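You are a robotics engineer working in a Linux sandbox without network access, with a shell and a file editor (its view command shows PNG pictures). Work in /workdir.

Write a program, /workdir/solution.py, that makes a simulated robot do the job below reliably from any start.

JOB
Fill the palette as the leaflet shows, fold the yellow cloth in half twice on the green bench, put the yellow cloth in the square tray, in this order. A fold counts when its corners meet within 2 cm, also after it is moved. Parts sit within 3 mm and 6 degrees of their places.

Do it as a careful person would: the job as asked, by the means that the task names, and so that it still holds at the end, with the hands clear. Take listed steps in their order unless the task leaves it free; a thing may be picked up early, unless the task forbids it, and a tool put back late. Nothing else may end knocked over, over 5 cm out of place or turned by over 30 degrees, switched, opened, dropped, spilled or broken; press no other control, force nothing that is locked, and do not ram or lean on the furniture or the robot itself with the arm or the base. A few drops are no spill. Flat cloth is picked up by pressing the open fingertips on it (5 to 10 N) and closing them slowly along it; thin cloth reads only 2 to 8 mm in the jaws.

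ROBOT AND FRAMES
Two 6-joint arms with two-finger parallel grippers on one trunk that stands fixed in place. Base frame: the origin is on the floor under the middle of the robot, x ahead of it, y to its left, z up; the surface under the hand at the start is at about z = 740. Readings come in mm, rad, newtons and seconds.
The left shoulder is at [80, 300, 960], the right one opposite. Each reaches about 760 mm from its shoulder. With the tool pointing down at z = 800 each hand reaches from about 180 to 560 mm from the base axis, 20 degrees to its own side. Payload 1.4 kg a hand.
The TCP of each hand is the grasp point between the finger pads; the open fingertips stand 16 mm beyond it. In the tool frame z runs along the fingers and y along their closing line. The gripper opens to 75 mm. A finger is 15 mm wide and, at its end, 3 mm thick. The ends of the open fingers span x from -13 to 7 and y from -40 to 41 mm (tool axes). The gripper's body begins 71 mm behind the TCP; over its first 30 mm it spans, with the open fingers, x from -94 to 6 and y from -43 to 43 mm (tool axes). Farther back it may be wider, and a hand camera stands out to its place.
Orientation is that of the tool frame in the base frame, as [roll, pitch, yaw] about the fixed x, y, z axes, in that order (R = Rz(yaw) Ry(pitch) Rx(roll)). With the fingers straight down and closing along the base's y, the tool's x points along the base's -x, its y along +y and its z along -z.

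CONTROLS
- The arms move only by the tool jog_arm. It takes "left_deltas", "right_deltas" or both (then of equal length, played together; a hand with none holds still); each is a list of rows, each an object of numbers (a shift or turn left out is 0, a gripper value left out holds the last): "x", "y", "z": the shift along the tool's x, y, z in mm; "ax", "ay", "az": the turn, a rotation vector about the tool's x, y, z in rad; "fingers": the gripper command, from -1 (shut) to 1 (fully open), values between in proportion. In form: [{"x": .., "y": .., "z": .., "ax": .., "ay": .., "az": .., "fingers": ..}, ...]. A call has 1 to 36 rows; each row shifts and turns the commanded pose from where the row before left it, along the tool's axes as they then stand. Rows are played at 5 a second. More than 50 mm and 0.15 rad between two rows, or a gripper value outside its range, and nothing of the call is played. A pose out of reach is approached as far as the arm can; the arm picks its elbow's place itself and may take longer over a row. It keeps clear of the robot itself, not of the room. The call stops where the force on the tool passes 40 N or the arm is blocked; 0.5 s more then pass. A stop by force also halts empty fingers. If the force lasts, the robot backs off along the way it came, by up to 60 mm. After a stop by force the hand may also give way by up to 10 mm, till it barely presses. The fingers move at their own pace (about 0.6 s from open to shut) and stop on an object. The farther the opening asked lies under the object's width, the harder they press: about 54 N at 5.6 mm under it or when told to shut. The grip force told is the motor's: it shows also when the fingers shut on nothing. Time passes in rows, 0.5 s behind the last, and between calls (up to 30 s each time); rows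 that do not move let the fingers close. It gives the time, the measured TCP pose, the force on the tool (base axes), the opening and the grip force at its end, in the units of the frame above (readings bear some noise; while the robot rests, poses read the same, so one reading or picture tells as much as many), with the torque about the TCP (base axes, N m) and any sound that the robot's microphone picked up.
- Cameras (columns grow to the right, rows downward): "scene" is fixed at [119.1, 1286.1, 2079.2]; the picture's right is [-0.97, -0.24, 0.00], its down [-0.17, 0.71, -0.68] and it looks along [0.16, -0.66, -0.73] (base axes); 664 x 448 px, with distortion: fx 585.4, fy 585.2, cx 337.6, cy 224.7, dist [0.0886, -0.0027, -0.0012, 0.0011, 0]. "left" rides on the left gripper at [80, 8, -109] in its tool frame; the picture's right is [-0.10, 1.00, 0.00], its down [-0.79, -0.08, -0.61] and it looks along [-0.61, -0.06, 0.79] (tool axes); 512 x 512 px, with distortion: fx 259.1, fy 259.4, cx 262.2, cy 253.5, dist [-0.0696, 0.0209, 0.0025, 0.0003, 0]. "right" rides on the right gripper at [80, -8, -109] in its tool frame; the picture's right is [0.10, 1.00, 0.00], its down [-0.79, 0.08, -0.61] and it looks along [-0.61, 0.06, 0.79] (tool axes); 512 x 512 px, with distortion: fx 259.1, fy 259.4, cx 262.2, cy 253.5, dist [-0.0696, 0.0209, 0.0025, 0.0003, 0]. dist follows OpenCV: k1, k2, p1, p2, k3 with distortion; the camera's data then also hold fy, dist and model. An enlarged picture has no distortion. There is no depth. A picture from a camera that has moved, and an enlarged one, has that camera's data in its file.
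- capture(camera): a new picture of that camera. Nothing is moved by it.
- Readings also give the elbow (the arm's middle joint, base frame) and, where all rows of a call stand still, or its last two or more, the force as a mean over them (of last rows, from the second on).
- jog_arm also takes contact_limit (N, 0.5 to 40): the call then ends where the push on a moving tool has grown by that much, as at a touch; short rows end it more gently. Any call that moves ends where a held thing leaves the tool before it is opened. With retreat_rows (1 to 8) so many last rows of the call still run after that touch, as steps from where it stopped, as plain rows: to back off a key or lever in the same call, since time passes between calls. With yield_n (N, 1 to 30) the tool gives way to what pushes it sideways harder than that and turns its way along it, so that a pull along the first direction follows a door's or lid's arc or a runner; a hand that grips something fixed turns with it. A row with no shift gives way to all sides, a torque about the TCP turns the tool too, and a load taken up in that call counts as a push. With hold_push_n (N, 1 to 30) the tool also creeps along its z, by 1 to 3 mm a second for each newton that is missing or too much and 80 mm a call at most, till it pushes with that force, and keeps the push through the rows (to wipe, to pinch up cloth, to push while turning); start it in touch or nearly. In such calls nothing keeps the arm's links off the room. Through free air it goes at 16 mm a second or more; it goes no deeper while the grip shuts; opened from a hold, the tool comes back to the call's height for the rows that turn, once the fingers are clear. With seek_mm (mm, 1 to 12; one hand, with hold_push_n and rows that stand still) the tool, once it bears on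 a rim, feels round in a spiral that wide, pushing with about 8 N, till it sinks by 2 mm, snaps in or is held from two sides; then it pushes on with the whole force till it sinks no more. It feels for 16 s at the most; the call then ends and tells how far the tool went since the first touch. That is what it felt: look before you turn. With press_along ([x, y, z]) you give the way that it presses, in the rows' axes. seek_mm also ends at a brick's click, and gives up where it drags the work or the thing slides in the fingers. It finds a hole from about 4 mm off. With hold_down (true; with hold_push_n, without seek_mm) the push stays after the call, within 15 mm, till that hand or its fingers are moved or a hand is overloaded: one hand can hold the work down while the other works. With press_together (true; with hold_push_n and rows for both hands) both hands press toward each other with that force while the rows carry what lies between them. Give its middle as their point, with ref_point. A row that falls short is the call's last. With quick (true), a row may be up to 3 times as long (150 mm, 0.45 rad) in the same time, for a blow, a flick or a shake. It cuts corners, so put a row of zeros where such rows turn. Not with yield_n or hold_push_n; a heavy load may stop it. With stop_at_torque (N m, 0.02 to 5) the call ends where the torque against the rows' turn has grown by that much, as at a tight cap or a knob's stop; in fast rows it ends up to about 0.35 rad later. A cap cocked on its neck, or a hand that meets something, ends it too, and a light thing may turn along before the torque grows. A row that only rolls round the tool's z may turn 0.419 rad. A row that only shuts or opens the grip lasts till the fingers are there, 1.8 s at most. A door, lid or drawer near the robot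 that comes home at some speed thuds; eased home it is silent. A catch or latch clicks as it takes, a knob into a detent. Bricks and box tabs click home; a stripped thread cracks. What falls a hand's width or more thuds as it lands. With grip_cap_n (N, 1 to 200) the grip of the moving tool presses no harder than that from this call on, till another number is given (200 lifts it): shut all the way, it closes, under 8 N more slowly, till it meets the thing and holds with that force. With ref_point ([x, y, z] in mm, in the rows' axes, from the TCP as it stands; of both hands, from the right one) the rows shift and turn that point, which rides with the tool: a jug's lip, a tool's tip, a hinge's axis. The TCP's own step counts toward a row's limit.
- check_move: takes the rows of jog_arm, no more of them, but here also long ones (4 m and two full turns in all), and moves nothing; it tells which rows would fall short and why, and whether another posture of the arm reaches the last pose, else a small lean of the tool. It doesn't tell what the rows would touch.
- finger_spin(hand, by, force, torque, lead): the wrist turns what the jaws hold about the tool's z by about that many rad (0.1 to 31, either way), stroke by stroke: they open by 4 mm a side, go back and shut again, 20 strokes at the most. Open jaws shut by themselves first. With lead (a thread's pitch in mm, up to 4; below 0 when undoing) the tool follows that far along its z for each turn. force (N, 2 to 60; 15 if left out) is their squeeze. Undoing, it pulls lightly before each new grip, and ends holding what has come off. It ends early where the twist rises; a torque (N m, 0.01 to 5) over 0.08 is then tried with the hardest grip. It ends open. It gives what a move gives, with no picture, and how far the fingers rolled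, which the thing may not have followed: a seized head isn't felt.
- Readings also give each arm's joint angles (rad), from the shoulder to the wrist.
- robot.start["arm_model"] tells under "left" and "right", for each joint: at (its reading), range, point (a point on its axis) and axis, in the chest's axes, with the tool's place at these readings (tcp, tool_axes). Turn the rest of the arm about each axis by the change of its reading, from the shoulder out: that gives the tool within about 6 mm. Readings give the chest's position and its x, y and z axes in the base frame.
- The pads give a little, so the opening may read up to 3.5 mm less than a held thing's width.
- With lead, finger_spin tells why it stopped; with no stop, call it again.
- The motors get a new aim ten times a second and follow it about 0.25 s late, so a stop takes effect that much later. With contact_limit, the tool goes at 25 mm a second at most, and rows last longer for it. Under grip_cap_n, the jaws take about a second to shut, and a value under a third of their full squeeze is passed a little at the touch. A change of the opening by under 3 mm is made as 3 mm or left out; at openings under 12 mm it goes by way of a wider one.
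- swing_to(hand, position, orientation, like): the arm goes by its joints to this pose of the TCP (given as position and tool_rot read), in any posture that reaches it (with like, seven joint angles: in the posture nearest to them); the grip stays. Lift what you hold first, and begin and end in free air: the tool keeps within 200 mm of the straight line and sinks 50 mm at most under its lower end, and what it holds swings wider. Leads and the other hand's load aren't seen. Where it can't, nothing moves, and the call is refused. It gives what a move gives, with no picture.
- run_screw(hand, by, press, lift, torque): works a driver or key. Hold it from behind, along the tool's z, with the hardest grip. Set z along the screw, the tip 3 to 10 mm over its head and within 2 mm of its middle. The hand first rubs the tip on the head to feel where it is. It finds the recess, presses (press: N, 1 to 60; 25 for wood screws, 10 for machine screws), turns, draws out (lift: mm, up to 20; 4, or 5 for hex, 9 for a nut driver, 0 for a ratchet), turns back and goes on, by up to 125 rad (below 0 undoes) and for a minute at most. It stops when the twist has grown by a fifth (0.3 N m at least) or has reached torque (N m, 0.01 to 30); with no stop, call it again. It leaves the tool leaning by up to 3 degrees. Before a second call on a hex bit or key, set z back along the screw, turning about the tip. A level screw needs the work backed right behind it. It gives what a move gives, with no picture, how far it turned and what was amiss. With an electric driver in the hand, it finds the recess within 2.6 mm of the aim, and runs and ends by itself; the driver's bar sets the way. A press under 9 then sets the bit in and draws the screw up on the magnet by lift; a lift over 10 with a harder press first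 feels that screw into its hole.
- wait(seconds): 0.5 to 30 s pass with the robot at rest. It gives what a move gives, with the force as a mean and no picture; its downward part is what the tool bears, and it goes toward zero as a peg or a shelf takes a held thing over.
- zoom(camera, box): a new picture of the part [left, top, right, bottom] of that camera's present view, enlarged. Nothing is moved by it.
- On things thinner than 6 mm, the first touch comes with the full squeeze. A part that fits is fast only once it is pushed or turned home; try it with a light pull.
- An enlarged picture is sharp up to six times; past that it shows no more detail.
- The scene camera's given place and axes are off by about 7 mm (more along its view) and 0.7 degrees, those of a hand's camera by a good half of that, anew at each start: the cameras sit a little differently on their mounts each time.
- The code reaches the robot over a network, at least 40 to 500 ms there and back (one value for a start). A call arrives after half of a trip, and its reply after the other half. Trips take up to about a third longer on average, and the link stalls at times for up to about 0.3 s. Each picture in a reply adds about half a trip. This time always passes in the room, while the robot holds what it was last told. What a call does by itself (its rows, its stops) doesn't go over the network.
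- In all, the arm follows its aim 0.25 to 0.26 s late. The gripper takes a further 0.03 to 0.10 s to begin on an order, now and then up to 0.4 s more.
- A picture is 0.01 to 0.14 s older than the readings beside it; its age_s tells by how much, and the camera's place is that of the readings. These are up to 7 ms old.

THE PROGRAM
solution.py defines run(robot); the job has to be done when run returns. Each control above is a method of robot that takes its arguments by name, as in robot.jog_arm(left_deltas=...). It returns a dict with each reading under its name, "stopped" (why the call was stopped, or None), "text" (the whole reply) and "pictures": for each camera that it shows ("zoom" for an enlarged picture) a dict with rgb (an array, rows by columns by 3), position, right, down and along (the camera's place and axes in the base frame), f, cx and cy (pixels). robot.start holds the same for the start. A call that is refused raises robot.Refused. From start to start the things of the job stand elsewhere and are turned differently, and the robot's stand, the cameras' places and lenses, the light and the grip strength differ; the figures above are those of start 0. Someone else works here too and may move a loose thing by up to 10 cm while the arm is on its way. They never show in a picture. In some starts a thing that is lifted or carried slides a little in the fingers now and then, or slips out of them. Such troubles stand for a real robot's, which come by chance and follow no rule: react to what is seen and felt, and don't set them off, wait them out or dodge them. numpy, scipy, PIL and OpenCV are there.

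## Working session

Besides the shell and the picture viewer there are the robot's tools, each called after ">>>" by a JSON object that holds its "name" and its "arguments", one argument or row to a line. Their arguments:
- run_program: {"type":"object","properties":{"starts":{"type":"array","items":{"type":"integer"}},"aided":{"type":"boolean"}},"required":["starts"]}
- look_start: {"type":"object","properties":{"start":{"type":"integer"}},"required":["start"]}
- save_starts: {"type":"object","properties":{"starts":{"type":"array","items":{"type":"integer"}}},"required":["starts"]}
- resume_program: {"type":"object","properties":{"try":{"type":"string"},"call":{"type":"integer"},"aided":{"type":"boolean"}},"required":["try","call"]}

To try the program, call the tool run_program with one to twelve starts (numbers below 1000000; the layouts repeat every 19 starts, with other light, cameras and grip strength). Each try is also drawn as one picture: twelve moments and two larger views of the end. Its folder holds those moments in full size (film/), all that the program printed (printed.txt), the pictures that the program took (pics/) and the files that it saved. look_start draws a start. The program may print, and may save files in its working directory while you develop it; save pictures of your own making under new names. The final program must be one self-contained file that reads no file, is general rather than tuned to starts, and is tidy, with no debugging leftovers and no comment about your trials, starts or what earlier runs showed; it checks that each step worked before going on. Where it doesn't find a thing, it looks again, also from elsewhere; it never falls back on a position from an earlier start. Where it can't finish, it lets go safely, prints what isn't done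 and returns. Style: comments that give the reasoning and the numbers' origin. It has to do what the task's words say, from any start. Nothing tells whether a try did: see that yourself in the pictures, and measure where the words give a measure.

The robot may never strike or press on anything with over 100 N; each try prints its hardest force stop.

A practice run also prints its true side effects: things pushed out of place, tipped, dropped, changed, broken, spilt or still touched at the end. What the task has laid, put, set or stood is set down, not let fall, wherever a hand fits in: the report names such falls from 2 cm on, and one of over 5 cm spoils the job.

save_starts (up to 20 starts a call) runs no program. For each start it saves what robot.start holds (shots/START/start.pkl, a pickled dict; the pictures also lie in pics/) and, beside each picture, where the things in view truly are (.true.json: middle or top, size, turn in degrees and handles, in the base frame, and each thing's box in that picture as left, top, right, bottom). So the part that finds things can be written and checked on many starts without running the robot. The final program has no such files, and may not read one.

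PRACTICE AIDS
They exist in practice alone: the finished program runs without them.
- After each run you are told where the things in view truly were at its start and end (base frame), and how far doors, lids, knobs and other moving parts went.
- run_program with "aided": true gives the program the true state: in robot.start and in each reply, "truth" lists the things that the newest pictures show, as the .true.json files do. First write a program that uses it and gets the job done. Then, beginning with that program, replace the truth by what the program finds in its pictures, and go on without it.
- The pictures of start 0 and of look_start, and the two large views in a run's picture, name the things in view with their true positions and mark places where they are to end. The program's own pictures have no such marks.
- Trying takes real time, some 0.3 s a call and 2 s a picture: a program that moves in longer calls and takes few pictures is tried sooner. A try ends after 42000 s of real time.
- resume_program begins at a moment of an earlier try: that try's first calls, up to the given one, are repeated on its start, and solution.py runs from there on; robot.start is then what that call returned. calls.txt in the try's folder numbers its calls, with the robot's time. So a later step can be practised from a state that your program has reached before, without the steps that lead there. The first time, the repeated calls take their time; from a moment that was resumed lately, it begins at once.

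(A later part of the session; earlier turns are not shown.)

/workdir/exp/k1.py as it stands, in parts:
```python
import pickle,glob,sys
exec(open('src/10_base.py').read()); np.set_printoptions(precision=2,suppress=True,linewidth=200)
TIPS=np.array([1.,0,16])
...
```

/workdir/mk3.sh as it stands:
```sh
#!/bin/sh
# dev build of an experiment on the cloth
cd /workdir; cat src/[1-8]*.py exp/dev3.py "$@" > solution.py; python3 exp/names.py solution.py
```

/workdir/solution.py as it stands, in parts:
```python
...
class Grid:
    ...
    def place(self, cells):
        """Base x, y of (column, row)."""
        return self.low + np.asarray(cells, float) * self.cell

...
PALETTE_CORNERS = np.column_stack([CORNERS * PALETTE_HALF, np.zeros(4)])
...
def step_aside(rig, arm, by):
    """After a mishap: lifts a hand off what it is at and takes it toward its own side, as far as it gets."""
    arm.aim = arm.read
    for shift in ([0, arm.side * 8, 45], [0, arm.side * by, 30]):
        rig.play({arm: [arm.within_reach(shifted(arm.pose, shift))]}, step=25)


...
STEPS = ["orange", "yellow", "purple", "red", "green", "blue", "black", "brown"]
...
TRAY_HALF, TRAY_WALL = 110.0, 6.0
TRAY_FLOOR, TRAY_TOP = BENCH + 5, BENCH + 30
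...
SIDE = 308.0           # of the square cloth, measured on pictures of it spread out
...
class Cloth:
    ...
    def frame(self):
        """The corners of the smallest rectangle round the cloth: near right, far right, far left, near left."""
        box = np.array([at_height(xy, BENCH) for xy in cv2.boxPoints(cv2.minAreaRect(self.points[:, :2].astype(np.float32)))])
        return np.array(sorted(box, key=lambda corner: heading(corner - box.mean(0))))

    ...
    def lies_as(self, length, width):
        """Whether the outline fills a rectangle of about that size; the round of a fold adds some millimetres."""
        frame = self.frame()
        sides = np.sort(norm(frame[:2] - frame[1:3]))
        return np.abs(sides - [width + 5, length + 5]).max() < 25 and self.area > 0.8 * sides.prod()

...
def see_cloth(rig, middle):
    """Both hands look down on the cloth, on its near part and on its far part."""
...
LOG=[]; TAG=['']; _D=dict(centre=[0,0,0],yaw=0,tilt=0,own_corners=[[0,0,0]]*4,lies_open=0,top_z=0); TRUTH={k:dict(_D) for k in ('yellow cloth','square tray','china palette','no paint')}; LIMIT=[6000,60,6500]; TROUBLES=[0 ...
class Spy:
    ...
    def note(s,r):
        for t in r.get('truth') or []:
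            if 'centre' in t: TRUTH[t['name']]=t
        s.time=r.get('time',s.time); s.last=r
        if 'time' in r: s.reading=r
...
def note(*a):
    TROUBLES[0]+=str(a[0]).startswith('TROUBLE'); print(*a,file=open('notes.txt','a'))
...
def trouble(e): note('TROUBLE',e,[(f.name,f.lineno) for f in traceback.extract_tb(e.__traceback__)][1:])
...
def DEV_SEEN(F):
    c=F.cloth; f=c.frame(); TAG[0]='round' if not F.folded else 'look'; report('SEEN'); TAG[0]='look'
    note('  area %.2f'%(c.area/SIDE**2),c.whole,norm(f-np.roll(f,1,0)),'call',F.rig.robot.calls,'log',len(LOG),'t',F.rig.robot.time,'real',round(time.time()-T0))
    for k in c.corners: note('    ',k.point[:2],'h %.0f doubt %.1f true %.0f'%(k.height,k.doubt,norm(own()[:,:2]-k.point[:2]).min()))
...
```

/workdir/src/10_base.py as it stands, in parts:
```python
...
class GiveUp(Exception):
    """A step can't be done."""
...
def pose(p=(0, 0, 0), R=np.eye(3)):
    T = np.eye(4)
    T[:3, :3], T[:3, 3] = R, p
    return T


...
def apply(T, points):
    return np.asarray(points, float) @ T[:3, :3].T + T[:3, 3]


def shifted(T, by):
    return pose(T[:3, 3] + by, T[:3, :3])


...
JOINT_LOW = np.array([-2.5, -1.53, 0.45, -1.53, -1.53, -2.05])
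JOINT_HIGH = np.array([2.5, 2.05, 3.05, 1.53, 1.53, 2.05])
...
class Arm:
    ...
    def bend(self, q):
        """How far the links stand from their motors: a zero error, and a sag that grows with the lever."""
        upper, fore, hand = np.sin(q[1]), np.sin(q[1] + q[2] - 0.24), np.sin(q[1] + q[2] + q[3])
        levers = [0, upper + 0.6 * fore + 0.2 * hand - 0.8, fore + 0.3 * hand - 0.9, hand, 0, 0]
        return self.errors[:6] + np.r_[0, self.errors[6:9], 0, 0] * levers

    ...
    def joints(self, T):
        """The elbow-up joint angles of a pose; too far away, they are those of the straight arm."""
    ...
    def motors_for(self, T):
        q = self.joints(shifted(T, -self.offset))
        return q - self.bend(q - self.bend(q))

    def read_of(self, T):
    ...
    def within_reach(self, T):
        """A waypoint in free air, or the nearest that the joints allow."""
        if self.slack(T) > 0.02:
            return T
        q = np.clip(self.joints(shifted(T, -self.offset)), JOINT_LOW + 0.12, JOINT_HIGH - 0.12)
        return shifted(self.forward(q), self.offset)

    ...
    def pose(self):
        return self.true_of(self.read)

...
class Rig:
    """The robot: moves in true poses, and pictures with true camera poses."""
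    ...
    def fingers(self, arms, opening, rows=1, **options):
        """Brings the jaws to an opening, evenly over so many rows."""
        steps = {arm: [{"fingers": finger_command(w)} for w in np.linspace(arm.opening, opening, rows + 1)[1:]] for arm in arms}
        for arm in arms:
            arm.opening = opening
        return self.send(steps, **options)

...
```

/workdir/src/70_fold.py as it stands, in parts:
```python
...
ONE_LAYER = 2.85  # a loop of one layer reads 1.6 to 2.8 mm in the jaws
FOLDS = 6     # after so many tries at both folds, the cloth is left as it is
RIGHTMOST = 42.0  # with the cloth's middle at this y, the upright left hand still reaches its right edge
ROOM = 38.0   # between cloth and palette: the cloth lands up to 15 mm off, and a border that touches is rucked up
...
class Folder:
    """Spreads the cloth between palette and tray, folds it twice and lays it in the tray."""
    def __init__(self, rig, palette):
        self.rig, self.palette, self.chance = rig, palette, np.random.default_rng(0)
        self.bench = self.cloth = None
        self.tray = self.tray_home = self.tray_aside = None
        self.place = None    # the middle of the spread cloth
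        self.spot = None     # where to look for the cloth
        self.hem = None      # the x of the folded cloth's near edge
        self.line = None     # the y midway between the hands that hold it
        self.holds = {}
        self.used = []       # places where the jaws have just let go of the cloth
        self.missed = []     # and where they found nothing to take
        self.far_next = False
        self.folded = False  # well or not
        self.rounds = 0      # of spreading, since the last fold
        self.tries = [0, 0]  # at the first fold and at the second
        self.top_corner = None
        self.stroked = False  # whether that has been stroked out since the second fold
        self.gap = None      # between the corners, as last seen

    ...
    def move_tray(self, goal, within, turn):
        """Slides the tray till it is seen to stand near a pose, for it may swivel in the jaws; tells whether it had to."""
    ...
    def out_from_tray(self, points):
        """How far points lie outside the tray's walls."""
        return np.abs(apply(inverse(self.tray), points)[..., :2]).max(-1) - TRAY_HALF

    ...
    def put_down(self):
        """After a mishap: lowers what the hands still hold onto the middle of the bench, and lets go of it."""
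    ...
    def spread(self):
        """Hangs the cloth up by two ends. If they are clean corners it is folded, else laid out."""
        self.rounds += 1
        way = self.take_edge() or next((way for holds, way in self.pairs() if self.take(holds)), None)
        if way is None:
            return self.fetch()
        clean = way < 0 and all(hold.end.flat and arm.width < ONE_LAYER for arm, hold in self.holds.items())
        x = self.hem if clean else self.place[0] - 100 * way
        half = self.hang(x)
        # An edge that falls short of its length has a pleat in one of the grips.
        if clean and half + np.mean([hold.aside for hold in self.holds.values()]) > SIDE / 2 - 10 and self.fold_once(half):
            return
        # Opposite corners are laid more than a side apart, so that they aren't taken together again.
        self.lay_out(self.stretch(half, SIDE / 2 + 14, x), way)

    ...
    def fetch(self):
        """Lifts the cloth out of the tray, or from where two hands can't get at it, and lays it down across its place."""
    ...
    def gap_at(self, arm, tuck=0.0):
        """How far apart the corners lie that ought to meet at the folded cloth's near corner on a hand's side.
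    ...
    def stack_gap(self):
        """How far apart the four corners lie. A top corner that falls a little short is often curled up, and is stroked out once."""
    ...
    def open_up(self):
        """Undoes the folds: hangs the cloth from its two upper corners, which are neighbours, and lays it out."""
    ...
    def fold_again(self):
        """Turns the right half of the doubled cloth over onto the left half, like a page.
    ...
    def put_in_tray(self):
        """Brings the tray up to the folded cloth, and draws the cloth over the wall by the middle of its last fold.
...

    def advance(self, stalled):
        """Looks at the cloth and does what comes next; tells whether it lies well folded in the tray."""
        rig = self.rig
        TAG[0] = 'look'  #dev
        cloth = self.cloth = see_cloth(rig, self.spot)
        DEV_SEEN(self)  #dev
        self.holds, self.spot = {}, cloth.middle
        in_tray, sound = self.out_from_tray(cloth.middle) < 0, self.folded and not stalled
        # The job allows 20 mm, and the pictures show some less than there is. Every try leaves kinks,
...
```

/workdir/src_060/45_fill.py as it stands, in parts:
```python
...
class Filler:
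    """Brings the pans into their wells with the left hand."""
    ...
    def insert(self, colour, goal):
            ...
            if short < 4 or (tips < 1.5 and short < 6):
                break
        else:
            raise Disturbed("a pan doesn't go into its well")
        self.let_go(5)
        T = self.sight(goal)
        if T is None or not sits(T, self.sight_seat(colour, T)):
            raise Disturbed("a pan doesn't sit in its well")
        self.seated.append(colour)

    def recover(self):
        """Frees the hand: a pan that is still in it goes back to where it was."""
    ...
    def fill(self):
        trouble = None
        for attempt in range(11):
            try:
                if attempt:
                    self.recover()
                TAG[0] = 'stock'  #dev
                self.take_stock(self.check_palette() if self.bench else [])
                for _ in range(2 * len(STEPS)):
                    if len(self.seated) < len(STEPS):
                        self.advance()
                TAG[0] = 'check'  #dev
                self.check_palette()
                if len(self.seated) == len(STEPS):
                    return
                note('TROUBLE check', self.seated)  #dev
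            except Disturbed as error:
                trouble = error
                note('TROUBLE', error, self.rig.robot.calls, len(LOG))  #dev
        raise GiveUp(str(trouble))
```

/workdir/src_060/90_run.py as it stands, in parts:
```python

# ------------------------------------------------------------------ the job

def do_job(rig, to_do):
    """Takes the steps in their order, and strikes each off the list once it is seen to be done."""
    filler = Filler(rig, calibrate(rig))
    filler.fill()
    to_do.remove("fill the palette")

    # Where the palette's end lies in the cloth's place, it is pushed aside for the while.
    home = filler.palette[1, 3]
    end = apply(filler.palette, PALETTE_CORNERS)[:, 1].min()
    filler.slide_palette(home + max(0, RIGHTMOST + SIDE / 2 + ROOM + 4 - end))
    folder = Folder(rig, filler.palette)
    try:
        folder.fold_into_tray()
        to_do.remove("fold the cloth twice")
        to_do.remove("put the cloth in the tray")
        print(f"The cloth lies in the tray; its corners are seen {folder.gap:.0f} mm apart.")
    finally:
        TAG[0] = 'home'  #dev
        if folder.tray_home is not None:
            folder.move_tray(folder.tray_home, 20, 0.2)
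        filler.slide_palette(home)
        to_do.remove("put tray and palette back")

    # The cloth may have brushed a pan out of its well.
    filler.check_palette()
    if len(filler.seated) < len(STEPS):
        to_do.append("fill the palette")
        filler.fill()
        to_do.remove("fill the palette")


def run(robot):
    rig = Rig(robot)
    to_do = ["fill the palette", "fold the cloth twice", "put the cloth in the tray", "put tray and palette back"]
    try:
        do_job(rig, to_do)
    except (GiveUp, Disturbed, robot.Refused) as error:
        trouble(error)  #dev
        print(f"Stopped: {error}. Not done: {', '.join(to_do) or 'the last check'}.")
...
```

```bash
cd /workdir && cat src/20_view.py src/30_calib.py src/40_pans.py | cut -c1-220 | head -420
```

```text
# ------------------------------------------------------------------ pictures

# A finger as two convex parts (tool axes, y from its pad outward), and the outline of the hand's
# body as its camera sees it; both measured on pictures of one hand taken by the other.
FINGER = [np.array([[6, 0, 16], [6, 2.5, 16], [-4, 0, 16], [-4, 2.5, 16], [8, 0, -10], [8, 6.5, -10],
                    [-25, 0, -10], [-25, 6.5, -10]], float),
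          np.array([[8, 0, -10], [8, 6.5, -10], [-25, 0, -10], [-25, 6.5, -10], [10, 0, -68], [10, 30, -68],
                    [-85, 0, -68], [-85, 30, -68]], float)]
BODY_OUTLINE = np.array([[x, y, z] for x in (6, -85) for y in (-58, 58) for z in (-72, -115)], float)


class View:
    """A picture of a hand's camera with its lens and its true pose."""

    def __init__(self, picture, arm):
        self.rgb = picture["rgb"]
        self.focal = np.array([picture["f"], picture.get("fy", picture["f"])], float)
        self.centre = np.array([picture["cx"], picture["cy"]], float)
        self.dist = np.array(picture.get("dist", np.zeros(5)), float)
        self.arm, self.read, self.width = arm, arm.read, arm.width
        self.colour = self.rgb * arm.white_balance

    @property
    def pose(self):
        return self.arm.true_of(self.read) @ self.arm.mount

    def pixels(self, local):
        """Pixels of points that are given in the camera's frame."""
        depth = np.maximum(local[..., 2], 1.0)
        x, y = local[..., 0] / depth, local[..., 1] / depth
        k1, k2, p1, p2, k3 = self.dist
        r = np.minimum(x * x + y * y, 4.0)
        gain = 1 + r * (k1 + r * (k2 + r * k3))
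        bent = [x * gain + 2 * p1 * x * y + p2 * (r + 2 * x * x), y * gain + p1 * (r + 2 * y * y) + 2 * p2 * x * y]
        return np.stack(bent, -1) * self.focal + self.centre

    def project(self, points):
        return self.pixels(apply(inverse(self.pose), points))

    def local_rays(self, pixels):
        K = np.array([[self.focal[0], 0, self.centre[0]], [0, self.focal[1], self.centre[1]], [0, 0, 1]])
        flat = cv2.undistortPointsIter(np.array(pixels, float).reshape(-1, 1, 2), K, self.dist, None, None,
                                       (cv2.TERM_CRITERIA_COUNT, 12, 0)).reshape(-1, 2)
        return np.column_stack([flat, np.ones(len(flat))]).reshape(np.shape(pixels)[:-1] + (3,))

    def on_plane(self, pixels, z):
        T = self.pose
        rays = self.local_rays(pixels) @ T[:3, :3].T
        return T[:3, 3] + rays * (z - T[2, 3]) / np.minimum(rays[..., 2:], -0.05)

    def inside(self, pixels, margin=2):
        return np.all((pixels > margin) & (pixels < np.array(self.rgb.shape[1::-1]) - 1 - margin), axis=-1)

    def silhouette(self, local, margin):
        """Mask of the convex hull of points in the camera's frame, grown by `margin` pixels."""
        mask = np.zeros(self.rgb.shape[:2], np.uint8)
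        hull = cv2.convexHull(np.clip(self.pixels(local), -5000, 5000).round().astype(np.int32))
        cv2.fillConvexPoly(mask, hull, 1)
        cv2.polylines(mask, [hull], True, 1, max(1, int(round(2 * margin))))
        return mask > 0

    def clear_of_hand(self, margin=1.5):
        """Mask of the pixels that the camera's own hand doesn't hide; the margin is in mm."""
        to_camera = inverse(self.arm.mount)
        parts = [BODY_OUTLINE] + [(part + [0, self.width / 2, 0]) * [1, side, 1] for part in FINGER for side in (-1, 1)]
        return ~np.any([self.silhouette(apply(to_camera, part), margin * self.focal[0] / 140) for part in parts], axis=0)

    def from_above(self, image, grid, z):
        """An image of this view as it lies on a level plane; 0 where the view doesn't reach."""
        pixels = self.project(grid.points(z)).astype(np.float32)
        return cv2.remap(image.astype(np.float32), pixels[..., 0], pixels[..., 1], cv2.INTER_LINEAR)


class Grid:
    """A map of the bench: columns run along the base's x, rows along its y."""

    def __init__(self, low, high, cell):
        self.low, self.cell = np.array(low[:2], float), cell
        self.shape = tuple(np.ceil((np.array(high[:2]) - self.low) / cell).astype(int)[::-1] + 1)

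    def points(self, z):
        rows, columns = np.indices(self.shape)
        return np.dstack([self.low[0] + columns * self.cell, self.low[1] + rows * self.cell, np.full(self.shape, z)])

    def place(self, cells):
        """Base x, y of (column, row)."""
        return self.low + np.asarray(cells, float) * self.cell

    def cells(self, points):
        return (np.asarray(points, float)[..., :2] - self.low) / self.cell

    def sample(self, image, points):
        return sample(image, self.cells(points))


def sample(image, pixels):
    return ndimage.map_coordinates(np.asarray(image, np.float32), [pixels[..., 1], pixels[..., 0]], order=1, mode="nearest")


def blur(image, sigma):
    return cv2.GaussianBlur(np.asarray(image, np.float32), (0, 0), sigma)


def rectangle_edges(middle, half, z, spacing):
    """Points along a level rectangle's sides, clear of its corners, and their outward normals."""
    points, normals = [], []
    for axis in (0, 1):
        for sign in (-1, 1):
            span = half[1 - axis] - 2
            for along in np.linspace(-span, span, max(2, int(2 * span / spacing))):
                normal = np.eye(3)[axis] * sign
                points.append(at_height(middle, z) + normal * half[axis] + np.eye(3)[1 - axis] * along)
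                normals.append(normal)
    return np.array(points), np.array(normals)


def find_edges(image, pixels, directions, reach):
    """The steepest rise along each direction within `reach` pixels: its offset and its height."""
    span = np.arange(-reach - 1, reach + 1.01, 0.5)
    values = sample(image, pixels[:, None] + directions[:, None] * span[:, None])
    rise, middle = values[:, 4:] - values[:, :-4], span[2:-2]
    peak, each = np.clip(rise.argmax(1), 1, rise.shape[1] - 2), np.arange(len(pixels))
    before, top, after = rise[each, peak - 1], rise[each, peak], rise[each, peak + 1]
    fraction = np.clip(0.5 * (before - after) / np.minimum(before - 2 * top + after, -1e-6), -1, 1)
    return middle[peak] + 0.5 * fraction, top


def fit_edges(view, image, T, points, normals, reaches, least_rise, usable=None, prior=None):
    """Refines a thing's pose T in the camera's frame, till its edges lie where the image rises along their normals.

    `prior` holds the tolerated shifts and turns of the first guess, in the thing's axes. Gives
    the pose and, for each point, whether an edge was found there.
    """
    tangents = np.cross(normals, UP)
    guess = T
    for reach in reaches:
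        pixels = view.pixels(apply(T, points))
        across = unit(view.pixels(apply(T, points + tangents)) - pixels)[:, ::-1] * [1, -1]
        across *= np.sign(((view.pixels(apply(T, points + normals)) - pixels) * across).sum(1))[:, None]
        offset, rise = find_edges(image, pixels, across, reach)
        seen = (rise > least_rise) & view.inside(pixels)
        if usable is not None:
            seen &= sample(usable, pixels) > 0.99
        if seen.sum() < 8:
            return guess, np.zeros(len(points), bool)
        target = pixels + across * offset[:, None]

        def misses(change):
            moved = T @ pose(change[:3], rot(change[3:]))
            return ((view.pixels(apply(moved, points)) - target) * across).sum(1)

        for _ in range(4):
            miss = misses(np.zeros(6))
            slopes = np.column_stack([(misses(1e-4 * e) - miss) / 1e-4 for e in np.eye(6)])
            weights = seen / (1 + (miss / (reach / 5)) ** 2)
            gone = inverse(guess) @ T
            hold = np.full(6, 1e-6) if prior is None else 1 / np.square(prior)
            change = -np.linalg.solve(slopes.T @ (slopes * weights[:, None]) + np.diag(hold),
                                      slopes.T @ (weights * miss) + hold * np.r_[gone[:3, 3], rot_vector(gone[:3, :3])])
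            T = T @ pose(change[:3], rot(change[3:]))
    return T, seen & (np.abs(misses(np.zeros(6))) < 0.4 * reaches[-1])


# ------------------------------------------------------------------ the palette, and the calibration on it

# The palette's frame lies in the middle of its top, with x toward the mixing dishes. Its
# measures were taken from enlarged pictures; a well has 0.8 mm of play on each side of a pan.
PALETTE_HALF, PALETTE_TOP = (100.0, 60.0), BENCH + 16
WELL_HALF, WELL_DEPTH = (13.8, 19.8), 8.0
WELLS = np.array([[x, y, 0.0] for y in (32, -32) for x in (-77, -43, -9, 25)])
PAN = np.array([26.0, 38.0, 18.0])
CORNERS = np.array([[-1, -1], [1, -1], [1, 1], [-1, 1]], float)
PALETTE_CORNERS = np.column_stack([CORNERS * PALETTE_HALF, np.zeros(4)])


def box_points(size):
    """Corners of a box whose frame lies in the middle of its top."""
    return np.array([[*(corner * size[:2] / 2), z] for corner in CORNERS for z in (0, -size[2])])


def match_shape(image, grid, shape, reach, yaws):
    """Where a turned template fits a map best: its score and pose. shape(x, y) gives its weights."""
    span = np.arange(-np.ceil(reach / grid.cell), np.ceil(reach / grid.cell) + 1) * grid.cell
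    X, Y = np.meshgrid(span, span)
    best = (-np.inf, None)
    for yaw in yaws:
        weights = shape(X * np.cos(yaw) + Y * np.sin(yaw), Y * np.cos(yaw) - X * np.sin(yaw)).astype(np.float32)
        score = cv2.filter2D(image.astype(np.float32), -1, weights, borderType=cv2.BORDER_CONSTANT)
        row, column = np.unravel_index(score.argmax(), score.shape)
        if score[row, column] > best[0]:
            best = (score[row, column], pose(at_height(grid.place([column, row]), 0), rot_z(yaw)))
    return best


def within(x, y, half, middle=(0, 0)):
    return (abs(x - middle[0]) < half[0]) & (abs(y - middle[1]) < half[1])


def fit_palette(view, guess, filled=(), hidden=None, rough=False):
    """The palette's pose in the camera's frame from its edges, or None; `filled` wells hold a pan.

    A `rough` fit also finds the camera's tilt and height; otherwise these are trusted.
    """
    T = inverse(view.pose) @ guess
    scale = view.focal[0] / norm(T[:3, 3])  # pixels a mm
    # Blue tells the china best from both the green bench and the dark wells.
    image, usable = blur(view.colour[..., 2], 0.7), view.clear_of_hand()
    if hidden is not None:
        usable &= ~hidden
    for index in filled:
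        usable &= ~view.silhouette(apply(T, box_points(PAN * [1, 1, 0.55]) + WELLS[index] + UP * 10), 2 * scale)
    outline, outward = rectangle_edges((0, 0), PALETTE_HALF, 0, 5)
    parts = [(outline, -outward)] + [rectangle_edges(well, WELL_HALF, 0, 3) for i, well in enumerate(WELLS) if i not in filled]
    points, normals = (np.vstack(part) for part in zip(*parts))
    last = max(2.5, 1.2 * scale)
    prior = [8, 8, 8, 3 * DEG, 3 * DEG, 8 * DEG] if rough else [4, 4, 1.5, 0.2 * DEG, 0.2 * DEG, 3 * DEG]
    T, found = fit_edges(view, image, T, points, normals, np.geomspace((10 if rough else 5) * scale + 1, last, 5), 12, usable, prior)
    pixels = view.pixels(apply(T, points))
    open_points = view.inside(pixels) & (sample(usable, pixels) > 0.99)
    return T if found.sum() >= max(25, 0.75 * open_points.sum()) else None


def search_palette(view, filled=(), near=None):
    """The palette's pose in the camera's frame, or None; searched anywhere or `near` a pose."""
    def shape(x, y):
        body = within(x, y, PALETTE_HALF)
        wells = [within(x, y, WELL_HALF, well) for well in WELLS]
        china = body & ~np.any(wells, axis=0)
        dark = np.any([within(x, y, np.add(PALETTE_HALF, 10)) & ~body] + [w for i, w in enumerate(wells) if i not in filled], axis=0)
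        return china / china.sum() - dark / dark.sum()

    if near is None:
        grid, yaws = Grid((100, -300), (800, 800), 3.0), np.arange(0, 360, 4) * DEG
    else:
        grid, yaws = Grid(near[:2, 3] - 250, near[:2, 3] + 250, 3.0), heading(near[:3, 0]) + np.arange(-42, 43, 3) * DEG
    # In blue the china is about twice as bright as the bench and the wells, whatever the light.
    blue, clear = blur(view.colour[..., 2], 0.8), view.clear_of_hand()
    contrast = np.log(np.clip(blue / np.median(blue[clear]), 0.7, 2.5)) * clear
    score, guess = match_shape(view.from_above(contrast, grid, PALETTE_TOP), grid, shape, 132, yaws)
    return fit_palette(view, shifted(guess, UP * PALETTE_TOP), filled, rough=True) if score > 0.15 else None


def fingertips(views):
    """Rays (camera frame, at depth 1) to the open fingertips, with the side they are on.

    In the median of pictures from many poses the dark fingers stand before an even ground.
    """
    view, rays, fine = views[0], [], 4
    bright = np.median([each.colour.max(2) for each in views], axis=0).astype(np.float32)
    for side in (-1, 1):
        tip = apply(inverse(view.arm.given_mount), TIP + [0, side * (JAW / 2 + 1), 0])
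        half = 22  # pixels; the camera may sit up to 10 mm off
        left, top = view.pixels(tip).round().astype(int) - half
        window = cv2.resize(bright[top:top + 3 * half, left:left + 2 * half], None, fx=fine, fy=fine, interpolation=cv2.INTER_CUBIC)
        dark, light = np.percentile(window[-half * fine:], 15), np.percentile(window[:half * fine], 30)
        labels, _ = ndimage.label(window < (dark + light) / 2)
        rows, columns = np.nonzero(labels == np.bincount(labels[-1], minlength=2)[1:].argmax() + 1)
        if light > 1.3 * dark and rows.size and rows.min() > 0:
            end = np.array([columns[rows <= rows.min() + fine].mean() + 0.5, rows.min()]) / fine - 0.5
            rays.append((side, view.local_rays(end + [left, top])))
    return rays


TIP = np.array([5.5, 0, 16.0])  # the corner of a fingertip that ends its outline in the hand's camera


def hand_is_clear(arm, T, floor, margin=0.08, opening=JAW):
    """Whether the arm reaches T with all of the hand above `floor` and clear of the robot's chest plate."""
    hand = hand_points(opening)
    x, _, z = apply(T, hand).T
    # The plate reaches to x = 130. Below z = 850 the robot keeps its hands, as it reads them, beyond x = 159.
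    if z.min() < floor or np.any((z < 1100) & (x < 140)) or arm.slack(T) < margin:
        return False
    return not np.any((z < 862) & (apply(arm.read_of(T), hand)[:, 0] < 162))


def camera_on(arm, R, target, distance, ray=(0.0, -0.42)):
    """The TCP pose, turned as R, whose camera has `target` at that distance along a ray (x, y at depth 1)."""
    return pose(target - R @ apply(arm.mount, unit([*ray, 1]) * distance), R)


def calibration_poses(arm, palette, count):
    """Poses that see all the palette and, together, tell most about the arm's errors."""
    rng = np.random.default_rng(0)
    errors, candidates = arm.errors, []
    toward_palette = heading(palette[:3, 3] - arm.base)
    for _ in range(25000):  # the right hand gets only one in a thousand of these views of a palette far to the left
        R = hand_down(toward_palette + rng.uniform(-1.7, 1.7), rng.uniform(0, 0.9), rng.uniform(-np.pi, np.pi))
        T = camera_on(arm, R, palette[:3, 3], rng.uniform(220, 430), (rng.uniform(-0.5, 0.5), rng.uniform(-0.6, -0.35)))
        if not hand_is_clear(arm, T, BENCH + 100, 0.15):
            continue
        seen = apply(inverse(T @ arm.mount) @ palette, PALETTE_CORNERS)
        rays = seen[:, :2] / seen[:, 2:]
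        steep = unit(apply(T, arm.mount[:3, 3]) - palette[:3, 3])[2] > 0.58
        if steep and np.abs(rays).max() < 0.92 and rays[:, 1].max() < -0.16 and apply(T, hand_points(JAW))[:, 0].max() < palette[0, 3] + 300:
            read = arm.forward(arm.motors_for(T))
            seen_as = inverse(arm.true_of(read) @ arm.mount) @ palette
            slopes = []
            for change in np.diag(ERROR_SPREAD) * 0.01:
                arm.set_errors(errors + change)
                slopes.append(sighting_miss(arm, read, palette, seen_as) / 0.01)
            arm.set_errors(errors)
            slopes += [sighting_miss(arm, read, moved_palette(palette, change), seen_as) / 0.01
                       for change in np.diag(PALETTE_SPREAD) * 0.01]
            candidates.append((T, np.array(slopes) @ np.array(slopes).T))
            if len(candidates) == 120:
                break
    known, chosen = np.eye(len(ERROR_SPREAD) + len(PALETTE_SPREAD)), []
    for _ in range(min(count, len(candidates))):
        T, gain = candidates.pop(int(np.argmax([np.linalg.slogdet(known + gain)[1] for _, gain in candidates])))
        known += gain
        chosen.append(T)
    # Steep views come first: they are the ones that can be read while the camera's tilt is still unknown.
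    return sorted(chosen, key=lambda T: unit(palette[:3, 3] - apply(T, arm.mount[:3, 3]))[2])


PALETTE_SPREAD = np.array([30.0, 30.0, 1.0, 10 * DEG])


def moved_palette(palette, change):
    return pose(palette[:3, 3] + change[:3], rot_z(change[3]) @ palette[:3, :3])


def sighting_miss(arm, read, palette, seen_as):
    """How badly the model explains a sighting, in units of the joints' play (0.7 mm, 0.25 degrees)."""
    expected = inverse(arm.true_of(read) @ arm.mount) @ palette
    return np.r_[(expected[:3, 3] - seen_as[:3, 3]) / 0.7, rot_vector(expected[:3, :3].T @ seen_as[:3, :3]) / (0.25 * DEG)]


def lying_flat(T, z):
    return pose(at_height(T[:3, 3], z), rot_z(heading(T[:3, 0])))


def adjust(arms, sightings, tips):
    """Fits the arms' errors and the palette's pose to all sightings (view, palette in its frame)."""
    first = lying_flat(sightings[0][0].pose @ sightings[0][1], PALETTE_TOP)
    size = len(ERROR_SPREAD)

    def misses(x):
        palette = moved_palette(first, x[-4:] * PALETTE_SPREAD)
        parts = []
        for index, arm in enumerate(arms):
            arm.set_errors(USUAL_ERRORS + x[index * size:(index + 1) * size] * ERROR_SPREAD)
            for side, ray in tips.get(arm, []):
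                tip = apply(inverse(arm.mount), TIP + [0, side * (JAW / 2 + 1), 0])
                parts.append((tip - ray * tip[2])[:2] / 0.25)
        parts += [sighting_miss(view.arm, view.read, palette, seen_as) for view, seen_as in sightings]
        # Large misses count less, so that one wrong sighting can't bend the fit.
        data = np.concatenate(parts)
        return np.r_[data / (1 + (data / 3) ** 2) ** 0.25, x]

    x = least_squares(misses, np.zeros(size * len(arms) + 4), method="lm", xtol=1e-4, ftol=1e-5).x
    misses(x)
    return moved_palette(first, x[-4:] * PALETTE_SPREAD)


def parked(arm):
    """A pose out to the arm's own side, where it is in no picture's and no move's way."""
    return pose([230, arm.side * 520, 1000], hand_down(arm.side * 0.6))


def first_sighting(rig):
    """Looks down on the bench from one place after another, till the palette shows."""
    for place in ([310, 330, 1000], [380, 200, 990], [380, 460, 990], [240, 330, 1020], [330, 60, 960]):
        rig.move(rig.left, pose(place, hand_down(0)))
        view = rig.look(rig.left)
        seen_as = search_palette(view)
        if seen_as is not None:
            return view, seen_as
    raise GiveUp("the palette is nowhere to be seen")


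def balance_white(arm, sightings):
    """Takes a camera's colour cast out, with the china between the rows of wells as the known white."""
    spine = np.array([[x, 0, 0] for x in range(-90, 40, 5)], float)
    colours = np.vstack([np.column_stack([sample(view.rgb[..., c], view.pixels(apply(seen_as, spine))) for c in range(3)])
                         for view, seen_as in sightings if view.arm is arm])
    colours = colours[colours.max(1) <= max(245, np.percentile(colours.max(1), 20))]
    arm.white_balance = np.median(colours[:, 1:2] / colours, axis=0).astype(np.float32)


def calibrate(rig):
    """Learns the true poses of both hands and their cameras from pictures of the palette; gives its pose."""
    for _ in range(3):
        rig.move(rig.right, parked(rig.right))
        sightings, views, tips = [first_sighting(rig)], [], {}
        palette = adjust(rig.arms, sightings, tips)
        for arm in rig.arms:
            for T in calibration_poses(arm, palette, 7):
                rig.play({arm: [T]})
                views.append(rig.look(arm))
                seen_as = search_palette(views[-1], near=palette)
                if seen_as is not None:
                    sightings.append((views[-1], seen_as))
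                    palette = adjust(rig.arms, sightings, tips)
            tips[arm] = fingertips([view for view in views if view.arm is arm])
            rig.move(arm, parked(arm))
        # The early pictures were read with the errors unknown; now they are read again.
        sightings = [(view, fit_palette(view, palette, rough=True)) for view in views]
        sightings = [(view, seen_as) for view, seen_as in sightings if seen_as is not None]
        if min(sum(view.arm is arm for view, _ in sightings) for arm in rig.arms) >= 5:
            palette = adjust(rig.arms, sightings, tips)
            # Misses of twice the joints' play mean that the palette was moved meanwhile.
            if np.std([sighting_miss(view.arm, view.read, palette, seen_as) for view, seen_as in sightings]) < 2:
                for arm in rig.arms:
                    balance_white(arm, sightings)
                return palette
    raise GiveUp("the pictures of the palette don't agree")


# ------------------------------------------------------------------ finding the pans

# What the leaflet shows: the wells' colours in the order of WELLS (the far row first, each row
# ending at the mixing dishes), and the order of its numbered steps.
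WELL_COLOURS = ["yellow", "orange", "red", "purple", "blue", "green", "brown", "black"]
STEPS = ["orange", "yellow", "purple", "red", "green", "blue", "black", "brown"]
# A pan's frame lies in the middle of its top, which is a slab of paint inside a white rim.
PAINT_HALF = np.array([11.5, 17.5])
```

```bash
cd /workdir && python3 - <<'EOF'
def sub(f,a,b,n=1):
    s=open(f).read(); assert s.count(a)==n,(f,a,s.count(a)); open(f,'w').write(s.replace(a,b))
F='src/70_fold.py'
sub('src/10_base.py','''        q = np.clip(self.joints(shifted(T, -self.offset)), JOINT_LOW + 0.12, JOINT_HIGH - 0.12)
''','''        q = self.joints(shifted(T, -self.offset))
        q = np.clip(q, JOINT_LOW + 0.1 + np.maximum(self.bend(q), 0), JOINT_HIGH - 0.1 + np.minimum(self.bend(q), 0))
''')
sub(F,'''FOLDS = 6     # after so many tries at both folds, the cloth is left as it is
''','''PATIENCE = 50  # steps, of which undoing and redoing both folds takes about eight; after that a fold is left as it comes
''')
s=open(F).read()
a=s.index("    def advance(self, stalled)")
s=s[:a]+'''    def meets(self, what, gap, most):
        """Notes and tells how far apart corners are seen, and whether that will do."""
        self.gap = gap
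        print(f"{what}: the corners are {gap:.0f} mm apart." if gap < np.inf else f"{what}: no corner lies flat on top.")
        return gap < most or self.steps > PATIENCE

    def advance(self, stalled):
        """Looks at the cloth and does what comes next; tells whether it lies folded in the tray."""
        rig = self.rig
        TAG[0] = 'look'  #dev
        cloth = self.cloth = see_cloth(rig, self.spot)
        DEV_SEEN(self)  #dev
        self.holds, self.spot = {}, cloth.middle
        in_tray, sound = self.out_from_tray(cloth.middle) < 0, self.folded and not stalled
        # The job allows 20 mm, and the pictures show some less than there is. Every try leaves kinks,
        # so the next is less and less likely to be better.
        first, second = 18 + self.tries[0], min(16.5 + self.tries[1], 19.0)
        if sound and in_tray:
            TAG[0] = 'intray'  #dev
            if self.out_from_tray(cloth.frame()).max() < 12 and self.meets("In the tray", self.gap_at(rig.left), second + 1):
                return True
        elif sound and cloth.lies_as(SIDE / 2, SIDE / 2):
            TAG[0] = 'stack'  #dev
            if self.meets("Second fold", self.stack_gap(), second):
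                return self.put_in_tray()
        elif sound and cloth.lies_as(SIDE, SIDE / 2):
            TAG[0] = 'check1'  #dev
            if all(self.meets(f"First fold, {arm.name}", self.gap_at(arm, 1.25), first) for arm in rig.arms):
                return self.fold_again()
        TAG[0] = 'open' if self.folded else 'round%d' % self.rounds  #dev
        # Both hands have to reach a folded cloth in the tray, so the tray goes only just out of the way.
        aside = pose([self.tray_aside[0, 3], self.place[1] - SIDE / 2 - 40 - TRAY_HALF, TRAY_FLOOR]) if sound and in_tray else self.tray_aside
        if self.move_tray(aside, 22, 0.14):
            self.spot = self.tray[:3, 3] if in_tray else self.spot
            self.cloth = see_cloth(rig, self.spot)
        if sound:
            print("The cloth is opened up again.")
            self.open_up()
        elif in_tray or stalled:
            self.fetch()
        else:
            self.spread()

    def fold_into_tray(self):
        mishaps = 0  # in a row
        for self.steps in range(PATIENCE + 14):
            try:
                if self.advance(mishaps % 4 == 3):
                    return
                mishaps = 0
            except Disturbed as error:
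                print(f"Looking again: {error}.")
                trouble(error)  #dev
                mishaps += 1
                self.put_down()
        raise GiveUp("the cloth doesn't come to lie folded in the tray")
'''
open(F,'w').write(s)
sub(F,'''        self.rounds = 0      # of spreading, since the last fold
''','''        self.steps = 0
        self.rounds = 0      # of spreading, since the last fold
''')
sub(F,'''        self.rounds += 1
        way =''','''        self.rounds += 1
        print(f"Spreading the cloth, which covers {self.cloth.area / SIDE ** 2:.0%} of its size.")
        way =''')
G='src/45_fill.py'
sub(G,'''        trouble = None
        for attempt in range(11):''','''        for attempt in range(11):''')
sub(G,'''                trouble = error
                note('TROUBLE', error, self.rig.robot.calls, len(LOG))  #dev
        raise GiveUp(str(trouble))''','''                print(f"Looking again: {error}.")
                note('TROUBLE', error, self.rig.robot.calls, len(LOG))  #dev
        raise GiveUp("not all pans come to sit in their wells")''')
sub(G,'''        self.seated.append(colour)
''','''        self.seated.append(colour)
        print(f"The {colour} pan sits in its well.")
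''')
open('src/90_run.py','w').write('''

# ------------------------------------------------------------------ the job

FILL, FOLD_TWICE, INTO_TRAY, TIDY_UP = "fill the palette", "fold the cloth twice", "put the cloth in the tray", "put tray and palette back"


def free_hands(rig):
    for arm in rig.arms:
        rig.fingers([arm], max(arm.opening, 30))
        step_aside(rig, arm, 50)


def insist(rig, step, *arguments):
    """Takes a step that looks for itself, up to three times."""
    for _ in range(2):
        try:
            return step(*arguments)
        except Disturbed as error:
            print(f"Looking again: {error}.")
            trouble(error)  #dev
            free_hands(rig)
    return step(*arguments)


def do_job(rig, to_do):
    """Takes the steps in their order, and strikes each off the list once it is seen to be done."""
    filler = Filler(rig, insist(rig, calibrate, rig))
    filler.fill()
    to_do.remove(FILL)

    # Where the palette's end lies in the cloth's place, it is pushed aside for the while.
    home = filler.palette[1, 3]
    end = apply(filler.palette, PALETTE_CORNERS)[:, 1].min()
    insist(rig, filler.slide_palette, home + max(0, RIGHTMOST + SIDE / 2 + ROOM + 4 - end))
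    folder = Folder(rig, filler.palette)
    try:
        insist(rig, folder.plan_room)
        folder.fold_into_tray()
        to_do.remove(INTO_TRAY)
        if folder.gap < 20:
            to_do.remove(FOLD_TWICE)
    finally:
        TAG[0] = 'home'  #dev
        if folder.tray_home is not None:
            insist(rig, folder.move_tray, folder.tray_home, 20, 0.2)
        insist(rig, filler.slide_palette, home)
        to_do.remove(TIDY_UP)

    # The cloth may have brushed a pan out of its well.
    insist(rig, filler.check_palette)
    if len(filler.seated) < len(STEPS):
        to_do.append(FILL)
        filler.fill()
        to_do.remove(FILL)


def run(robot):
    rig, to_do = Rig(robot), [FILL, FOLD_TWICE, INTO_TRAY, TIDY_UP]
    try:
        do_job(rig, to_do)
    except (GiveUp, Disturbed, robot.Refused) as error:
        trouble(error)  #dev
        print(f"Stopped: {error}.")
    print(f"Not done: {', '.join(to_do)}." if to_do else "The job is done.")
    free_hands(rig)
''')
open('head.txt','w').write('''"""Fills the palette as the leaflet shows, folds the yellow cloth in half twice and puts it in the square tray.

1. Both hands and their cameras are calibrated on the palette, for the readings are some degrees off.
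2. The left hand puts the pans into their wells in the leaflet's order, and looks at each one there.
3. The tray is slid aside. Both hands spread the cloth, and fold it toward the robot and then to the left.
   Each fold is measured in close pictures; one whose corners don't meet is undone and made again.
4. The folded cloth is drawn into the tray and measured once more; tray and palette go back to their places.
"""
''')
open('final.sh','w').write('''#!/bin/sh
# the tidy build
cd /workdir; { cat head.txt; cat src/*.py | grep -v '#dev'; } > solution.py; python3 exp/names.py solution.py
''')
EOF
chmod +x final.sh; ./final.sh; wc solution.py; grep -n "note(\|report(\|TAG\|TRUTH\|DEV_\|own()\|say(\|trouble\|scene" solution.py; python3 -m pyflakes solution.py 2>&1 | head; cat exp/names.py; cat exp/t8.py; cat exp/t9.py
```

```text
names ok
  2627  18638 141013 solution.py
1901:STAGGER = 2.5  # the top layer is laid this far to the left, for in the second fold it has the shorter way
1990:                self.put_down()
2271:        paths = {arm: [self.holding(arm, at_height(middle, hold.floor) + rot_z(along) @ [short + FLAP, arm.side * half - self.offset() + STAGGER, up], along)
2563:                self.put_down()
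python3.13: No module named pyflakes
import sys,dis,builtins,types
src=open(sys.argv[1]).read(); code=compile(src,'x','exec'); stored=set(dir(builtins)); used={}
def walk(c,top):
    for i in dis.get_instructions(c):
        if i.opname in('STORE_NAME','STORE_GLOBAL'): stored.add(i.argval)
        if i.opname in('LOAD_GLOBAL','LOAD_NAME'): used.setdefault(i.argval,c.co_name)
    for k in c.co_consts:
        if isinstance(k,types.CodeType): walk(k,False)
walk(code,True); bad={n:f for n,f in used.items() if n not in stored}
print('UNDEFINED',bad) if bad else print('names ok')
"kinematic dry run of plan v4 with hand-to-hand clearance: t5.py RUN:START[:y[:turn]] ..."
import sys,os,re; sys.path.insert(0,'/workdir/exp'); from fake import *
from scipy.spatial import cKDTree
import itertools
def surf(P,n=7):
    P=np.array(P,float); out=[]
    from scipy.spatial import ConvexHull
    for t in ConvexHull(P).simplices:
        a,b,c=P[t]; m=int(max(np.linalg.norm(a-b),np.linalg.norm(a-c),np.linalg.norm(c-b))/n)+2
        out+=[a+(b-a)*i/m+(c-a)*j/m for i in range(m+1) for j in range(m+1-i)]
    return np.unique(np.round(np.array(out)/4)*4,axis=0)
box=lambda x,y,z:list(itertools.product(x,y,z))
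for arg in sys.argv[1:]:
    run_,n,*rest=arg.split(':'); n=int(n)
    os.makedirs(f'/tmp/f/099_start{n}',exist_ok=True); os.chdir(f'/tmp/f/099_start{n}'); os.system('rm -f *')
    G={}; exec(compile(open('/workdir/solution.py').read(),'solution.py','exec'),G); globals().update({k:v for k,v in G.items() if k not in('G','n')})
    fk=Fake(n,G); c=pickle.load(open(f'/workdir/cal/{n}.pkl','rb')); rig=Rig(Spy(fk)); pal=c['pal']
    for a in rig.arms: a.given_mount=c[a.name]['given']; a.set_errors(c[a.name]['errors']); a.white_balance=c[a.name]['wb']
    fk.rig=rig; LIMIT[:]=[1e5,100,1e5]; Lf,R=rig.arms
    BODY=np.vstack([surf(box((-94,10),(-43,43),(-68,-101))),surf(box((-95,10),(-52,52),(-101,-170))),surf(box((10,100),(-30,30),(-92,-135))),surf(box((-95,5),(-45,45),(-170,-280)))]); FP=np.vstack([surf(f) for f in FINGER])
    worst={}
    def watch():
        P=[apply(a.true_of(fk.T[a.name]),np.vstack([BODY]+[(FP+[0,fk.w[a.name]/2,0])*[1,s,1] for s in (-1,1)])) for a in rig.arms]
        w=norm(apply(fk.T['left'],-WRIST_TO_TCP)-apply(fk.T['right'],-WRIST_TO_TCP))
        d=cKDTree(P[0]).query(P[1],distance_upper_bound=99)[0].min() if w<400 else 99
        if d<int(os.environ.get('SHOW',0)) and d<worst.get('gap',(99,))[0]-1 and os.environ.get('V'):
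            dd,ii=cKDTree(P[0]).query(P[1]); j=dd.argmin(); print('     ',rig.robot.calls,round(d),[(tips_of(a.true_of(fk.T[a.name])).round(),apply(inverse(a.true_of(fk.T[a.name])),p).round()) for a,p in zip(rig.arms,(P[0][ii[j]],P[1][j]))])
        for k,v in (('gap',d),('wrist',w),('x',min(p[p[:,2]<850,0].min(initial=999) for p in P))):
            if v<worst.get(k,(1e9,))[0]: worst[k]=(round(min(v,999)),rig.robot.calls)
    fk.watch=watch
    L=pickle.load(open(f'/workdir/runs/{run_}_start{n}/log.pkl','rb'))
    def mk(l):
        a=getattr(rig,l['cam']); r,w=a.read,a.width; a.read=l['read']; a.width=l['width']; v=View(l['pic'],a); a.read,a.width=r,w; return v
    txt=open(f'/workdir/runs/{run_}_start{n}/notes.txt').read(); ns=list(map(int,re.findall(r' log (\d+) t',txt))); TRUTH.update(L[ns[0]-1]['truth'])
    F=Folder(rig,pal); B=Bench([mk(l) for l in L[:6]],pal)
    def attempt(name,f):
        t=fk.t; worst.clear()
        try: f(); print('  ',name,'ok',round(fk.t-t),worst)
        except Exception as e:
            print('  ',name,repr(e),[(x.name,x.lineno) for x in traceback.extract_tb(e.__traceback__)][2:])
    G['survey']=lambda *a:B; st=G['slide_tray']
    def st2(r,b,t,g): o=fk.shut; fk.shut=6; st(r,b,t,g); fk.shut=o; G['find_tray']=lambda v:g
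    G['slide_tray']=st2
    fl=Filler(rig,pal); fl.bench=B; home=pal[1,3]; end=apply(pal,PALETTE_CORNERS)[:,1].min(); want=home+max(0,RIGHTMOST+SIDE/2+12-end); goal=[want]
    def chk(): fl.palette=shifted(fl.palette,[0,goal[0]-fl.palette[1,3],0])
    fl.check_palette=chk; print(n,'palette',pal[:3,3],round(heading(pal[:3,0]),2),'by',round(want-home))
    if want-home>12:
        attempt('slide',lambda:fl.slide_palette(want)); F.palette=fl.palette; B.palette=within(*np.moveaxis(apply(inverse(F.palette),B.grid.points(PALETTE_TOP)),-1,0)[:2],np.add(PALETTE_HALF,4))
    attempt('room',F.plan_room); attempt('aside',lambda:F.move_tray(F.tray_aside,22,.14)); print(n,F.place,F.tray_home[:3,3],F.tray[:3,3],round(F.bench.near),round(B.right_end))
    if rest: F.place[1]=float(rest[0])
    turn=float(rest[1]) if len(rest)>1 else 0
    def true(C): TRUTH['yellow cloth']=dict(TRUTH['yellow cloth'],own_corners=np.array(C).tolist())
    sq=lambda m,hx,hy,a=0:np.array([m+rot_z(a)@[x*hx,y*hy,0] for x,y in ((-1,-1),(1,-1),(1,1),(-1,1))])
    G['outermost']=lambda v,p,*a:p
    G['stacked_corners']=lambda v,c,o:np.array([c,c])
    def see(F,mid): F.cloth=see_cloth(rig,mid)
    fk.poly=sq(F.place,154,154,turn); true(fk.poly); fk.shut=2.2
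    attempt('spread',lambda:F.advance(False)); print('     folded',F.folded,STORY)
    fk.poly=sq(at_height([F.hem+77+float(os.environ.get('DX',-10)),F.place[1]-11],740),78,154,turn); true(fk.poly[[3,0,0,3]]); fk.shut=4; IDX[:]=[0,1,2,3]
    mid=F.place-[70,0,0]; os.system('rm -f notes.txt'); F.folded=True; F.spot=mid
    attempt('fold2',lambda:F.advance(False)); fk.shut=2.5
    attempt('open1',lambda:(see(F,mid),F.open_up()))
    fk.poly=sq(at_height([F.hem+67,F.place[1]+61],740),78,82,turn); fk.shut=4.5; true(fk.poly[[3,3,3,3]]); mid=fk.poly.mean(0)
    attempt('open2',lambda:(see(F,mid),F.open_up()))
    attempt('fetch',lambda:(see(F,mid),F.fetch())); F.folded=True; F.spot=mid
    attempt('tray',lambda:F.advance(False))
    sys.stdout.flush(); os.system(r"grep -h PLOUGH notes.txt | sed 's/.*PLOUGH \(.\).*lean \([^[]*\).*/\1 \2/' | tr '\n' ' '; grep -h TROUB notes.txt; echo")
    fk.poly=sq(F.tray[:3,3],78,82,turn); mid=fk.poly.mean(0)
    attempt('intray',lambda:print('     done',F.advance(False)))
    attempt('stalled',lambda:F.advance(True)); fk.poly=sq(F.tray[:3,3],78,82,turn)
    attempt('out',lambda:F.advance(False))
    attempt('home',lambda:F.move_tray(F.tray_home,20,0.2)); goal[0]=home
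    attempt('back',lambda:fl.slide_palette(home)); print(STORY)
"kinematic dry run of main(): t9.py START"
import sys,os,re; sys.path.insert(0,'/workdir/exp'); from fake import *
for n in map(int,sys.argv[1:]):
    os.makedirs(f'/tmp/f/099_start{n}',exist_ok=True); os.chdir(f'/tmp/f/099_start{n}'); os.system('rm -f *')
    G={}; exec(compile(open('/workdir/solution.py').read(),'solution.py','exec'),G); globals().update({k:v for k,v in G.items() if k not in('G','n')})
    fk=Fake(n,G); rig,pal=setup(fk); fk.rig=rig; LIMIT[:]=[900,100,1e5]
    L=pickle.load(open(f'/workdir/runs/053_start{n}/log.pkl','rb'))
    def mk(l):
        a=getattr(rig,l['cam']); r,w=a.read,a.width; a.read=l['read']; a.width=l['width']; v=View(l['pic'],a); a.read,a.width=r,w; return v
    B=Bench([mk(l) for l in L[:6]],pal); G['survey']=lambda *a:B; st=G['slide_tray']
    def st2(r,b,t,g): o=fk.shut; fk.shut=6; st(r,b,t,g); fk.shut=o; G['find_tray']=lambda v:g; fk.poly=apply(g@inverse(t),fk.poly) if norm(fk.poly.mean(0)-t[:3,3])<50 else fk.poly
    G['slide_tray']=st2; G['outermost']=lambda v,p,*a:p; G['stacked_corners']=lambda v,c,o:np.array([c,c])
    def true(C): TRUTH['yellow cloth']=dict(TRUTH['yellow cloth'],own_corners=np.array(C).tolist())
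    sq=lambda m,hx,hy,a=0:np.array([m+rot_z(a)@[x*hx,y*hy,0] for x,y in ((-1,-1),(1,-1),(1,1),(-1,1))])
    def after(name,g):
        f=getattr(Folder,name)
        def h(F,*a): r=f(F,*a); g(F); return r
        setattr(Folder,name,h)
    def flat(F): fk.poly=sq(F.place,154,154); true(fk.poly); fk.shut=2.2
    def half(F): fk.poly=sq(at_height([F.hem+67,F.place[1]-5],740),78,154); true(fk.poly[[3,3,0,0]]); fk.shut=4; IDX[:]=[0,1,2,3]
    def quarter(F): fk.poly=sq(at_height([F.hem+67,F.place[1]+67],740),78,82); fk.shut=4.5; true(fk.poly[[3,3,3,3]])
    def intray(F): fk.poly=sq(F.tray[:3,3],78,82); true(fk.poly[[3,3,3,3]])
    after('plan_room',flat); after('open_up',flat); tt=Folder.take_top
    def tt2(F,*a): fk.shut=2.2; return tt(F,*a)
    Folder.take_top=tt2
    after('fold_once',half); after('fold_again',quarter); after('put_in_tray',intray)
    gaps={}
    def watch():
        g=-(sum(extents(a,a.true_of(fk.T[a.name])) for a in rig.arms)).min(); gaps[TAG[0]]=min(gaps.get(TAG[0],999),round(g))
    fk.watch=watch
    if os.environ.get('BAD'):
        q=[int(x) for x in os.environ['BAD'].split(',')]; G['stacked_corners']=lambda v,c,o:np.array([c,c+[(q.pop(0) if q else 0),0,0]])
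    try: main(rig,pal)
    except BaseException as e: print('EXC',repr(e),[(x.name,x.lineno) for x in traceback.extract_tb(e.__traceback__)][1:])
    print(n,round(fk.t),gaps,' '.join(STORY).replace('\n',';')[:600]); sys.stdout.flush(); os.system(r'grep -h "TROUB\|TOP\|^room" notes.txt | cut -c1-200')
```

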